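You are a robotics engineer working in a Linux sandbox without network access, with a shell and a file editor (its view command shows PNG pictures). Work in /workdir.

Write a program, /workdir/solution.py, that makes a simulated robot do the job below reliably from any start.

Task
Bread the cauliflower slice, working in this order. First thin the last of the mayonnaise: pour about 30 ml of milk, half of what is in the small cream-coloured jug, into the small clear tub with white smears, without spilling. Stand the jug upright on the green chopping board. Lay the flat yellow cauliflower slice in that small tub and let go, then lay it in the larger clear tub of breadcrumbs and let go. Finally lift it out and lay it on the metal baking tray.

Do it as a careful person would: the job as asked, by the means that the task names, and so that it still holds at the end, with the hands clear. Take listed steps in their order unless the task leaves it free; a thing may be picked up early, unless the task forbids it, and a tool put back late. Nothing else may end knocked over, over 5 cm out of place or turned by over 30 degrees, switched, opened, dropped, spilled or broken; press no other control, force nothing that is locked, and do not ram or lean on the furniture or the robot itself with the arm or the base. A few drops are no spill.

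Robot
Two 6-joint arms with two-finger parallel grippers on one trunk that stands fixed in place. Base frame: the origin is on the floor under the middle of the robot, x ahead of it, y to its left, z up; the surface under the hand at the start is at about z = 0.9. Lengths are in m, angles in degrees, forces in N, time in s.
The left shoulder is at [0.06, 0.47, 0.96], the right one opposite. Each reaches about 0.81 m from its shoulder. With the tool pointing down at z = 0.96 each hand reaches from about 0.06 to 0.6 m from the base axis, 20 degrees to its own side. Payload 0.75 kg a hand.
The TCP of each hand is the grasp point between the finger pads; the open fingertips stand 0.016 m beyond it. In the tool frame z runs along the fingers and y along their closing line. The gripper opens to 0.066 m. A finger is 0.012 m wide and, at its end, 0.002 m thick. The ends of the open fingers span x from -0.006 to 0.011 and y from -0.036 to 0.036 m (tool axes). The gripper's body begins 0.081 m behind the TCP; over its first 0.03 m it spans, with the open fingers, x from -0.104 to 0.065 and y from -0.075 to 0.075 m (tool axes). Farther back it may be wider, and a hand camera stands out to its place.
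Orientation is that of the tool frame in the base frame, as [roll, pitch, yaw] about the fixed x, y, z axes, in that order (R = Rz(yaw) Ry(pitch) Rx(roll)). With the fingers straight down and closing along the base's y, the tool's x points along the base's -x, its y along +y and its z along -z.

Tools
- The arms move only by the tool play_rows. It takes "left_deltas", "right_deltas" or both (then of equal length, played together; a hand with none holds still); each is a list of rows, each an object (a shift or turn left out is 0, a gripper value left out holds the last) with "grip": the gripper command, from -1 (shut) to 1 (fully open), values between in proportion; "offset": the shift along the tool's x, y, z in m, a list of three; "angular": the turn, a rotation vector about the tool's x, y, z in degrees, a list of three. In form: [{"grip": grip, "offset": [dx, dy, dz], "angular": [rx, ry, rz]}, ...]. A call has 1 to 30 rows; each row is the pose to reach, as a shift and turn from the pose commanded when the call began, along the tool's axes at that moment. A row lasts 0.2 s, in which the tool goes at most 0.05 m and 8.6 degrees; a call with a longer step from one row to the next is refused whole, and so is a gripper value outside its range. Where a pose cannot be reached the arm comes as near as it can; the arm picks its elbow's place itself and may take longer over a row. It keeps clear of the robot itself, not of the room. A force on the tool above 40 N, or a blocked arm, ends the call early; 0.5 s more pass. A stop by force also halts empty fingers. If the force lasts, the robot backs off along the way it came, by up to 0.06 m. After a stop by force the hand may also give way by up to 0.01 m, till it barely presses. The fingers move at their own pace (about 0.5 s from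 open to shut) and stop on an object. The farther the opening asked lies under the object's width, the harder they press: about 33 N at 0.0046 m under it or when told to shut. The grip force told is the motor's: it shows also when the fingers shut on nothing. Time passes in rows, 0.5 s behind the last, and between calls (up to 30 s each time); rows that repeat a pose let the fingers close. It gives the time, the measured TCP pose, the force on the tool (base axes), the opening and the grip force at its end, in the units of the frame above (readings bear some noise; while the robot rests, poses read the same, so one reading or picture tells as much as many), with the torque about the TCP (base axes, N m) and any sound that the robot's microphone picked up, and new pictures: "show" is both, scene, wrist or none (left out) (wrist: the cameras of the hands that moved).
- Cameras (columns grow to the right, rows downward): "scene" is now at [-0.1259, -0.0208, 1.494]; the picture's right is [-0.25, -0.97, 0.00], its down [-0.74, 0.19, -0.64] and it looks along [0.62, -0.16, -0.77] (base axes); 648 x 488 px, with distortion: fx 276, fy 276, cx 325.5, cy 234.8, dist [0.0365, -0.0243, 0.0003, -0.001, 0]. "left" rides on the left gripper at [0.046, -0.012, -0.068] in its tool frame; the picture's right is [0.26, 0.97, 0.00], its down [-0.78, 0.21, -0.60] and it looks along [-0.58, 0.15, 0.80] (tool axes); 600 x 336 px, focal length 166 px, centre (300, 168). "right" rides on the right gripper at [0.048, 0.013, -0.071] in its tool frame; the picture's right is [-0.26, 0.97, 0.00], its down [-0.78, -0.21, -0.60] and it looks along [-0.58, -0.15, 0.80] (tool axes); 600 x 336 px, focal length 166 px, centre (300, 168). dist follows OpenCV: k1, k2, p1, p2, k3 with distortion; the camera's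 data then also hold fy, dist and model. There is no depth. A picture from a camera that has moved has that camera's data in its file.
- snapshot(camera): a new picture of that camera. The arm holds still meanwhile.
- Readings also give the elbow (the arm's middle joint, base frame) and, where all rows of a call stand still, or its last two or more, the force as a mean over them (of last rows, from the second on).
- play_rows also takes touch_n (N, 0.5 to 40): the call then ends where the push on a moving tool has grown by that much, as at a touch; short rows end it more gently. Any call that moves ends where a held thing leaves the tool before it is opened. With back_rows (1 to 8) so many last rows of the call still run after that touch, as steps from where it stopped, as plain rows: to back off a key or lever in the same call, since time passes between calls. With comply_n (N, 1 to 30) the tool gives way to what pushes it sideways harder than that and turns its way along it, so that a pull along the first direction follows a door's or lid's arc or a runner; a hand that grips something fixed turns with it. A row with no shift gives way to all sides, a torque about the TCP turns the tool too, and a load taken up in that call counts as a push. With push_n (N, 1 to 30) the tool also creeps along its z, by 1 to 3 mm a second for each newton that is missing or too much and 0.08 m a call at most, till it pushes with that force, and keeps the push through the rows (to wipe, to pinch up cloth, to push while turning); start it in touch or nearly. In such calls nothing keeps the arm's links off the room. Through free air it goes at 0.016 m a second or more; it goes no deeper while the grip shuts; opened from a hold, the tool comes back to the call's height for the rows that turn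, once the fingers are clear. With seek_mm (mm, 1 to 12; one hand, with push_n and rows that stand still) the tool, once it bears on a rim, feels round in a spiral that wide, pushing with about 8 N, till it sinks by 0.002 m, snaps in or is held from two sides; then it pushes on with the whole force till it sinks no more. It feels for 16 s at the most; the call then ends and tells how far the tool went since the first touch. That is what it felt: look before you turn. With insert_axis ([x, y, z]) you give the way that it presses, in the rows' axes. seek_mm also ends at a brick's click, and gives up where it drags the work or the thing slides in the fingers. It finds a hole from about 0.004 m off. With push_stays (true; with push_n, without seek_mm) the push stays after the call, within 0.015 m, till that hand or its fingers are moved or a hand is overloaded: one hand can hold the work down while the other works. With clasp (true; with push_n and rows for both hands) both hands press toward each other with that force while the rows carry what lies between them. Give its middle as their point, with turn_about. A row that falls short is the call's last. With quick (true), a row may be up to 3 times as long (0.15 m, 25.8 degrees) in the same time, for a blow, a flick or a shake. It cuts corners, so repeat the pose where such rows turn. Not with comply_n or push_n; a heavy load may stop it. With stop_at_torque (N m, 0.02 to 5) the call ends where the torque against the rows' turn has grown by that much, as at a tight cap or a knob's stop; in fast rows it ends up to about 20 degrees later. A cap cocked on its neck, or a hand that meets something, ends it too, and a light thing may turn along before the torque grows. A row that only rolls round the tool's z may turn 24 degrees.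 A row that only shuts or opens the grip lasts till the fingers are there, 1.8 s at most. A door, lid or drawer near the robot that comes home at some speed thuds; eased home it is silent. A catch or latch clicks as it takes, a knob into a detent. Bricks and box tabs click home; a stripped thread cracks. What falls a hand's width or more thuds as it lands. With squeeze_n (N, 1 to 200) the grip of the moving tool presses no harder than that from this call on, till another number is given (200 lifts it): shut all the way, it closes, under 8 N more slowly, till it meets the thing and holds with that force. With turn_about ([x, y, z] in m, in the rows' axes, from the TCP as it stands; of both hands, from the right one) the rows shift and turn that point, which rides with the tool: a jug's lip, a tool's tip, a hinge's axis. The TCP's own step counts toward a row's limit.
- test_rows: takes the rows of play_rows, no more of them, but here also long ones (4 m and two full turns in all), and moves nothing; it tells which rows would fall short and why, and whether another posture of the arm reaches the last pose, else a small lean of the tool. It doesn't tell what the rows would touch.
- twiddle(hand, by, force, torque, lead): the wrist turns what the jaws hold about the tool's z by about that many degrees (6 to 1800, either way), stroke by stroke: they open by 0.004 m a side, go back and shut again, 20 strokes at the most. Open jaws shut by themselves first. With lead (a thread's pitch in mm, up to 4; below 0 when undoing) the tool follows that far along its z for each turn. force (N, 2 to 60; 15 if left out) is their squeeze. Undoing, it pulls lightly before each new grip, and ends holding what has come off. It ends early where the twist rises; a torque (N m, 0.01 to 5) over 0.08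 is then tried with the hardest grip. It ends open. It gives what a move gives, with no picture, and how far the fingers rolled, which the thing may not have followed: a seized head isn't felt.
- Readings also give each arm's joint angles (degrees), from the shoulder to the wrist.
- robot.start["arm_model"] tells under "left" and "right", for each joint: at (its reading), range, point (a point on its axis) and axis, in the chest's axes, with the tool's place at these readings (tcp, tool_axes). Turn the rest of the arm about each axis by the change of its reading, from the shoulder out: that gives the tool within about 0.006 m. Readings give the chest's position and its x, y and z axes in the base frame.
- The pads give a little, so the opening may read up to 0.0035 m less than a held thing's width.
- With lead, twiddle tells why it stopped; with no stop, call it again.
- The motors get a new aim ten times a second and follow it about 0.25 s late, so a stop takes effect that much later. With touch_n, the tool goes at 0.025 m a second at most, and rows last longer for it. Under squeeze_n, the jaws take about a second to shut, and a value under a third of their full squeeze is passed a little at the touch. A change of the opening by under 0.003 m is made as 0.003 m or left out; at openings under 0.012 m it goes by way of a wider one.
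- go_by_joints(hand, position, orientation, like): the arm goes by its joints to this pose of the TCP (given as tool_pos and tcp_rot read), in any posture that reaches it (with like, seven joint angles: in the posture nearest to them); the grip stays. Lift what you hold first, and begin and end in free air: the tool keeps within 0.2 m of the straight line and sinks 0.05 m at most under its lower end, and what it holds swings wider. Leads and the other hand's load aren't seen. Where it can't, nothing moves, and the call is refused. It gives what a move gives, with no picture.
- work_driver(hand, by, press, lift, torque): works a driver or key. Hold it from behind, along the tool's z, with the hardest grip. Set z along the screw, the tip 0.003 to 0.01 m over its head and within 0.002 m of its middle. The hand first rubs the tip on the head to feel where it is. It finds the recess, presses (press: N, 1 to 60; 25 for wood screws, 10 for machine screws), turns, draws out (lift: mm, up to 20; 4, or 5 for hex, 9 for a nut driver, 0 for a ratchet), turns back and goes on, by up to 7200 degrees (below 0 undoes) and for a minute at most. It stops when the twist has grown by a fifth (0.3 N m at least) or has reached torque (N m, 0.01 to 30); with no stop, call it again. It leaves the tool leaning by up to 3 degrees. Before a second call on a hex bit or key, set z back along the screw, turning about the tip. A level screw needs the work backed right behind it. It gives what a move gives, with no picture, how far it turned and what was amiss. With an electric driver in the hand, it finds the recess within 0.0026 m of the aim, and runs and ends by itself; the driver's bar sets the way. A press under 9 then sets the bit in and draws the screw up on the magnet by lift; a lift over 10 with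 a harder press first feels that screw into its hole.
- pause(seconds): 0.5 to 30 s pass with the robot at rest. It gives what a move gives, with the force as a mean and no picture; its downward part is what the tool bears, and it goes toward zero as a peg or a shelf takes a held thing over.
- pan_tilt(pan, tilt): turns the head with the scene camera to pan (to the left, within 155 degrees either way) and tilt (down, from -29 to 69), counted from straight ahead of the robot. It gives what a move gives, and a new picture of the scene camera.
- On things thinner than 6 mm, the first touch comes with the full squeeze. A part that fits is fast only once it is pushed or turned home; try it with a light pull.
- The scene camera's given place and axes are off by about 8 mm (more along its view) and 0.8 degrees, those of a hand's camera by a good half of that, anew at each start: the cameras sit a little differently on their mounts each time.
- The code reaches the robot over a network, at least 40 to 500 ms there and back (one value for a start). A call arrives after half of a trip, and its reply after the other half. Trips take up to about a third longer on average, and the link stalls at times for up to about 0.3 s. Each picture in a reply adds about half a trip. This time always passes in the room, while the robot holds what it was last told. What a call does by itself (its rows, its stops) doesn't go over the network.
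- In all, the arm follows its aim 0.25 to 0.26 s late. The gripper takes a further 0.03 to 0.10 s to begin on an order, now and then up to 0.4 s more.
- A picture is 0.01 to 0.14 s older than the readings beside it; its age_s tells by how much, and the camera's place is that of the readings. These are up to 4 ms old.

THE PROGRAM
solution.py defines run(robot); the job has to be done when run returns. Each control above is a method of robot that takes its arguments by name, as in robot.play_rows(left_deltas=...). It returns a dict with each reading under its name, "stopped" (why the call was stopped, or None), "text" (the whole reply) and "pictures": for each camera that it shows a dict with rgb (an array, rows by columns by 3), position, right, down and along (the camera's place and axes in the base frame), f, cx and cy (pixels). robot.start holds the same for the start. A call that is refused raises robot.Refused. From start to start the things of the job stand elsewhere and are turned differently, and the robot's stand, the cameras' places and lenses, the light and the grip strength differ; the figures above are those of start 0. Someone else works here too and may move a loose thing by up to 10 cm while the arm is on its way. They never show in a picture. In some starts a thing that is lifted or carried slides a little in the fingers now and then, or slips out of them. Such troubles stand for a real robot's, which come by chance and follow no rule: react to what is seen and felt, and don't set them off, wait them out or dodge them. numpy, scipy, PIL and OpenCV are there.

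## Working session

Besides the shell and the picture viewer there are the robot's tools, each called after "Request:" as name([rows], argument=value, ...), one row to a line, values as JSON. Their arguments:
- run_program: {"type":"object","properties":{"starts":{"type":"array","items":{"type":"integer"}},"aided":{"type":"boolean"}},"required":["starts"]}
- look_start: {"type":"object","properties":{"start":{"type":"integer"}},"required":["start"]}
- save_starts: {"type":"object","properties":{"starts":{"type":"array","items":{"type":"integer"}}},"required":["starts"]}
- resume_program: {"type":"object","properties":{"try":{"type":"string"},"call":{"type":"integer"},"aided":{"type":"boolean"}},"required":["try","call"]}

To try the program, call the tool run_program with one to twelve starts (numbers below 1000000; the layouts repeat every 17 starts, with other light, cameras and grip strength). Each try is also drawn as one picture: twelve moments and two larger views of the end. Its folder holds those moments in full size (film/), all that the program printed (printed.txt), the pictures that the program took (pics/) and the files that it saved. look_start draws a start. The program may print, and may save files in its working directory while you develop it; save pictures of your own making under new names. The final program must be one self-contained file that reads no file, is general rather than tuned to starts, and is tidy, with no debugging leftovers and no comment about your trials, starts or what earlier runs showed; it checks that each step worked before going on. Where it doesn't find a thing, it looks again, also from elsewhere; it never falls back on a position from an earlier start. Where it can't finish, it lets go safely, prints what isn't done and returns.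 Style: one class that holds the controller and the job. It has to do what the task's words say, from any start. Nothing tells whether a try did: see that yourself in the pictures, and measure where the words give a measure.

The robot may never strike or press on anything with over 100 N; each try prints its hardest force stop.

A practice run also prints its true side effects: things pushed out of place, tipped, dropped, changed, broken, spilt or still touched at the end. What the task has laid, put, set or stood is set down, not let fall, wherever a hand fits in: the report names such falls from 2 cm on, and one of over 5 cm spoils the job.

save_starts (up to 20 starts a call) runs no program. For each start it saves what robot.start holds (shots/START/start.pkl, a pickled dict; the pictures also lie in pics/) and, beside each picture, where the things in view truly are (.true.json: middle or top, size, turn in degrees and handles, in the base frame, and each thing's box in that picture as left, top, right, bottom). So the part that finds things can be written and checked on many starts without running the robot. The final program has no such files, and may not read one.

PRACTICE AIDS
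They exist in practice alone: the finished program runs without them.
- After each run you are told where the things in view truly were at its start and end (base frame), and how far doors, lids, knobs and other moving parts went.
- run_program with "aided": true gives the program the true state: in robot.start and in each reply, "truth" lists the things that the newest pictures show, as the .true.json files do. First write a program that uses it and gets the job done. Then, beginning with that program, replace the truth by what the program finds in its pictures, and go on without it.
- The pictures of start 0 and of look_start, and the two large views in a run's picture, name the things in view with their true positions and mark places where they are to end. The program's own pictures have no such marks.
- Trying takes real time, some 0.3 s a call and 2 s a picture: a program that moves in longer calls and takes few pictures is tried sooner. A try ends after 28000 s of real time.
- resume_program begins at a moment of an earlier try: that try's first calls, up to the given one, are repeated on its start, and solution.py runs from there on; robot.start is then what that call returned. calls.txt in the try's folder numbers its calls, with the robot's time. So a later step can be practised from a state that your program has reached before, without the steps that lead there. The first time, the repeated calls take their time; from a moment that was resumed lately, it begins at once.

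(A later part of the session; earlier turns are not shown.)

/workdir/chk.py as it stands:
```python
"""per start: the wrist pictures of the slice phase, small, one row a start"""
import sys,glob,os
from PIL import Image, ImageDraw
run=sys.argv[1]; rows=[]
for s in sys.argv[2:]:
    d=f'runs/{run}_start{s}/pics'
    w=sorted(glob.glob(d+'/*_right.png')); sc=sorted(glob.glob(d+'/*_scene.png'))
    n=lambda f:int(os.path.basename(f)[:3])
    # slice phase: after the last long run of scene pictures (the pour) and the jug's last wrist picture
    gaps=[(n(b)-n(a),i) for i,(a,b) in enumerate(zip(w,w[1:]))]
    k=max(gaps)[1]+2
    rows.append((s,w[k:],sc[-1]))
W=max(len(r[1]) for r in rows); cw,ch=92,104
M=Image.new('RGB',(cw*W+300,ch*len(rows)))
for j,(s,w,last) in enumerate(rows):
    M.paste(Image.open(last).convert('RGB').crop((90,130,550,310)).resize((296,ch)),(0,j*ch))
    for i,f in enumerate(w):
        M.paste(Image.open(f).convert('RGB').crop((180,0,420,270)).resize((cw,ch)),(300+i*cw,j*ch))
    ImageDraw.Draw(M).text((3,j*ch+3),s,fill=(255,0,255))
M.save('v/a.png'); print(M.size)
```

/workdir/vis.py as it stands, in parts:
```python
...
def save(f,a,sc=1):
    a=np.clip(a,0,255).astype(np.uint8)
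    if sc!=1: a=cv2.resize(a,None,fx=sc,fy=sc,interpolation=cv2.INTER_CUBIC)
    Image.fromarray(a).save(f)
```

```bash
cd /workdir; cmp solution.py final_g.py && echo same; for s in 212 216 217 218 219 220; do echo "$s: $(cat runs/087_start$s/printed.txt | cut -c1-200)"; done; python - <<'E'
import glob,os
from PIL import Image, ImageDraw
for s in (212,216,217,218,219,220):
    L=[l.split() for l in open(f'runs/087_start{s}/calls.txt') if l[0].isdigit()]
    t=[float(l[1]) for l in L]; k=[l[3] for l in L]
    print(s,len(L),[(int(L[i][0]),t[i],round(t[i+1]-t[i],1)) for i in range(1,len(L)-1) if k[i]=='play_rows' and k[i+1]=='go_by_joints' and t[i+1]-t[i]<1.3])
rows=[]
for s in (216,217):
    w=sorted(glob.glob(f'runs/087_start{s}/pics/*_right.png'))[4:]
    rows+= [(s,w[i:i+10]) for i in range(0,len(w),10)]
W=Image.new('RGB',(2000,len(rows)*140))
for j,(s,w) in enumerate(rows):
    for i,f in enumerate(w):
        im=Image.open(f).convert('RGB').crop((90,0,510,294)).resize((200,140))
        ImageDraw.Draw(im).text((3,126),f'{s} {os.path.basename(f)[:3]}',fill=(255,0,255)); W.paste(im,(i*200,j*140))
W.save('v/b.png')
E
python chk.py 087 212 216 217 218 219 220
```

```text
same
212: 
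216: 
217: 
218: 
219: 
220: 
212 192 []
216 313 [(193, 297.9, 0.9), (216, 336.8, 0.9)]
217 235 [(136, 249.7, 1.2), (179, 334.9, 1.2)]
218 189 []
219 183 []
220 193 []
(2324, 624)
```

View /workdir/v/a.png

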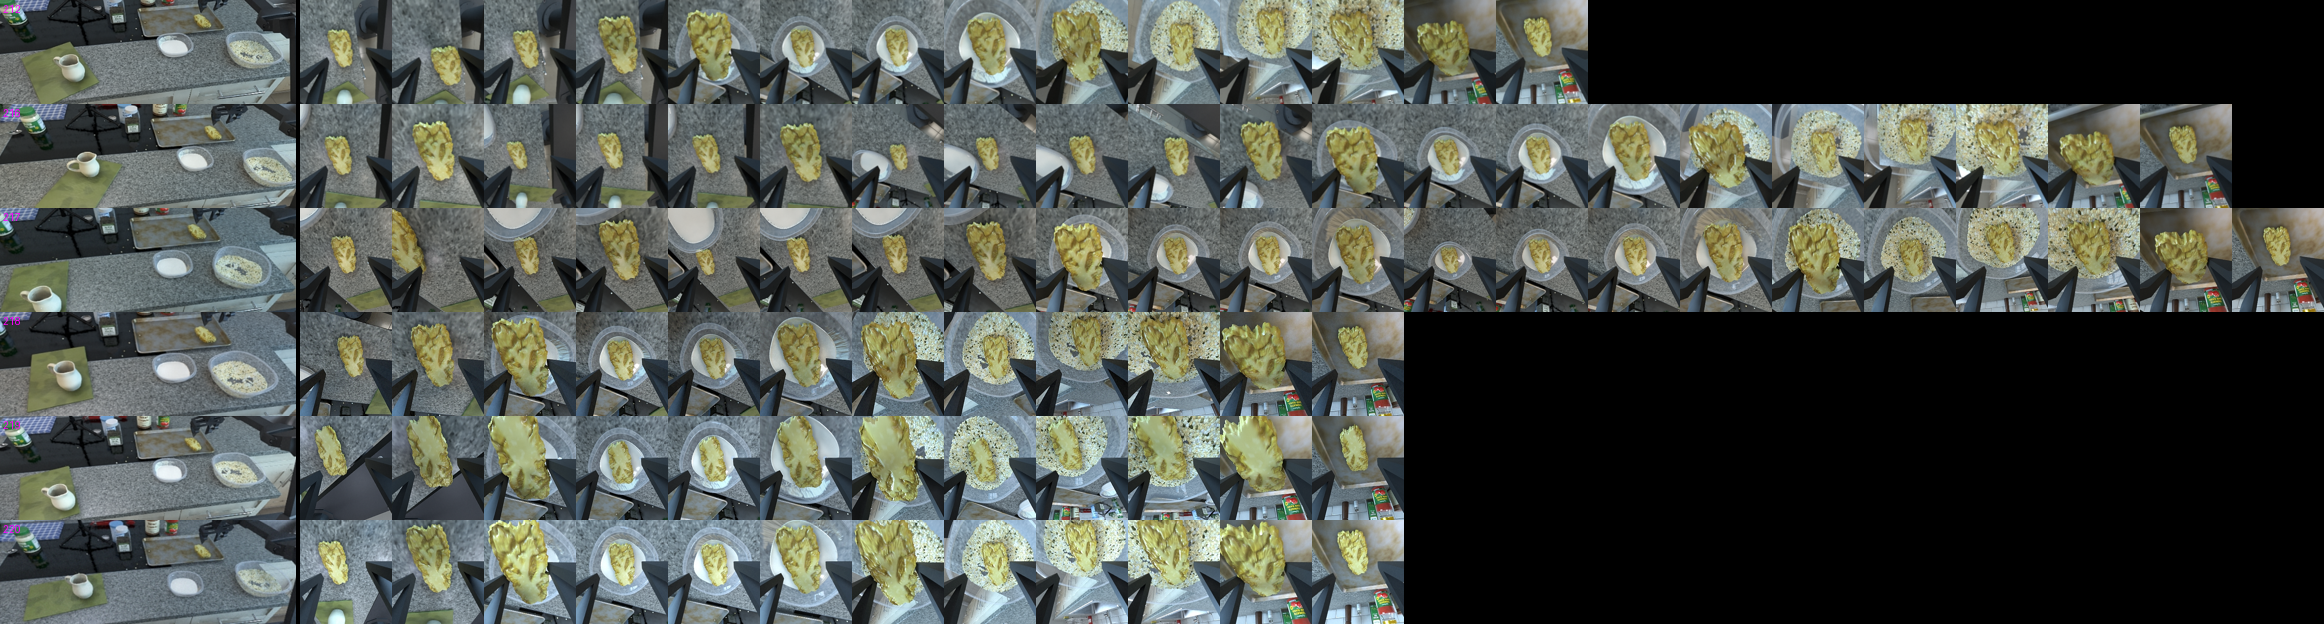

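View /workdir/v/b.png

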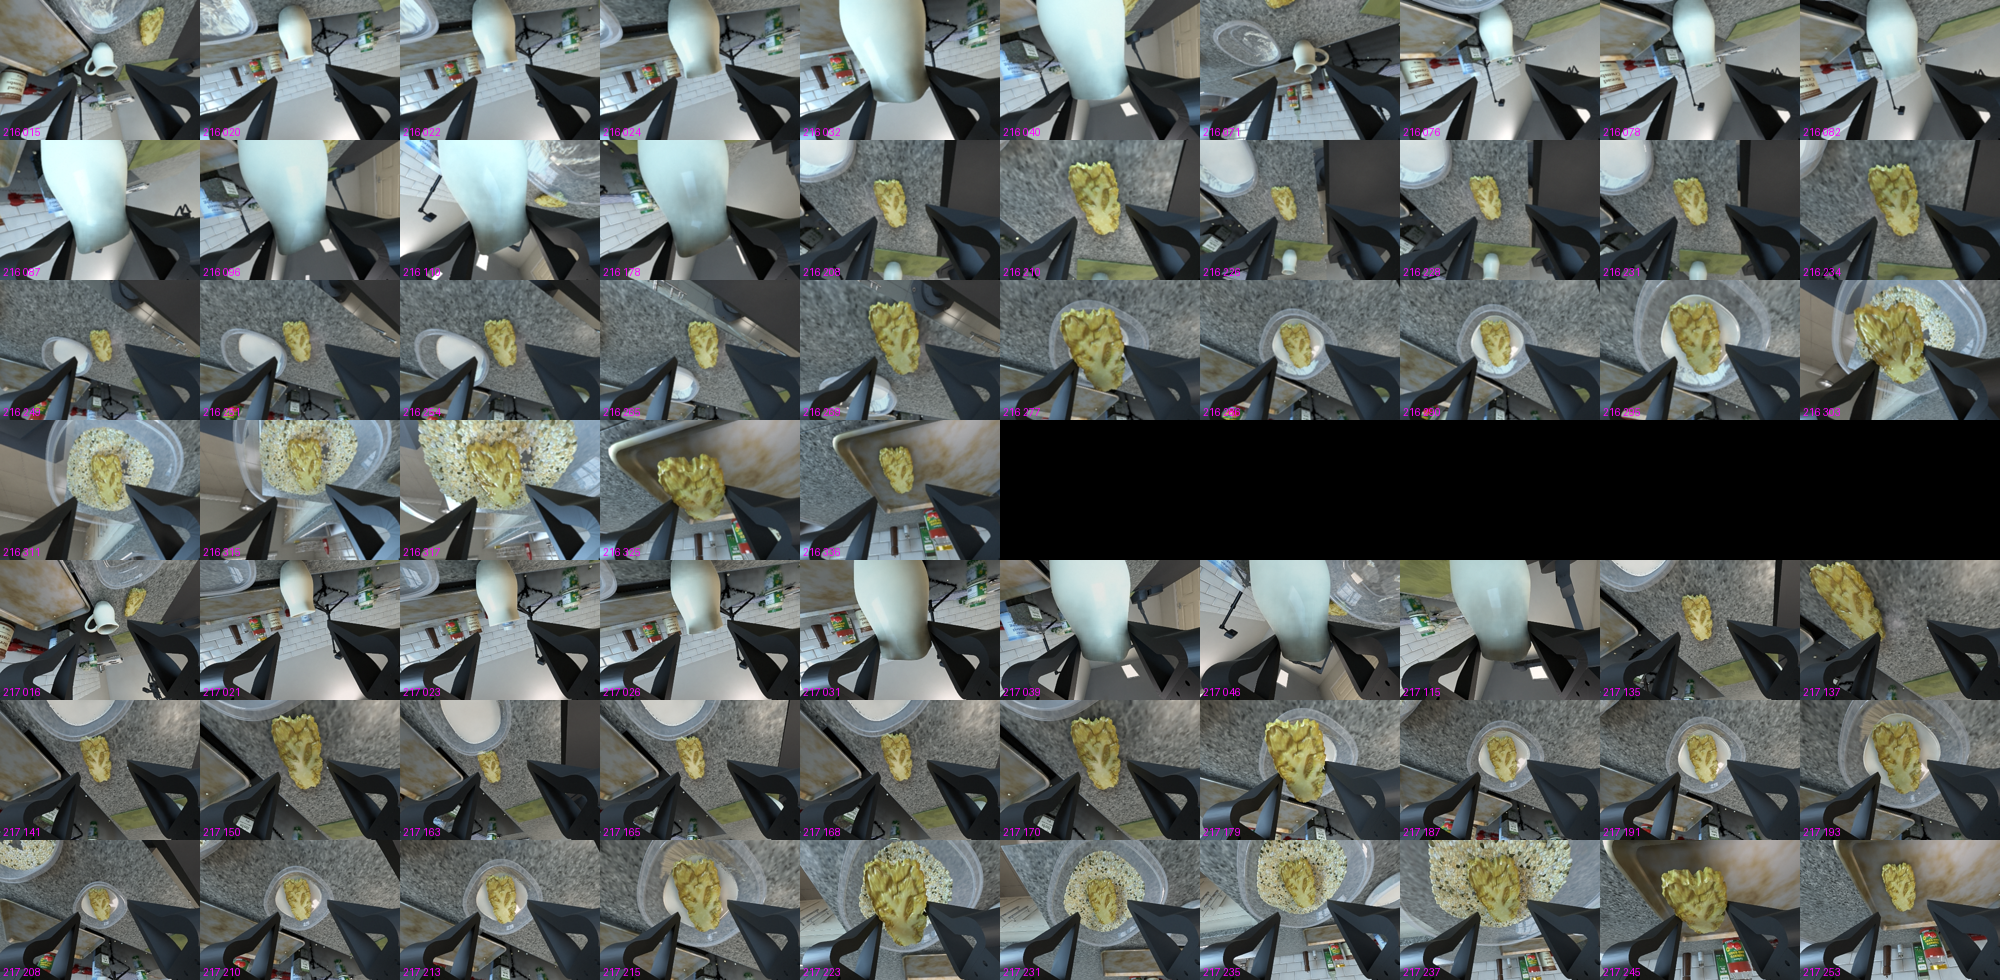

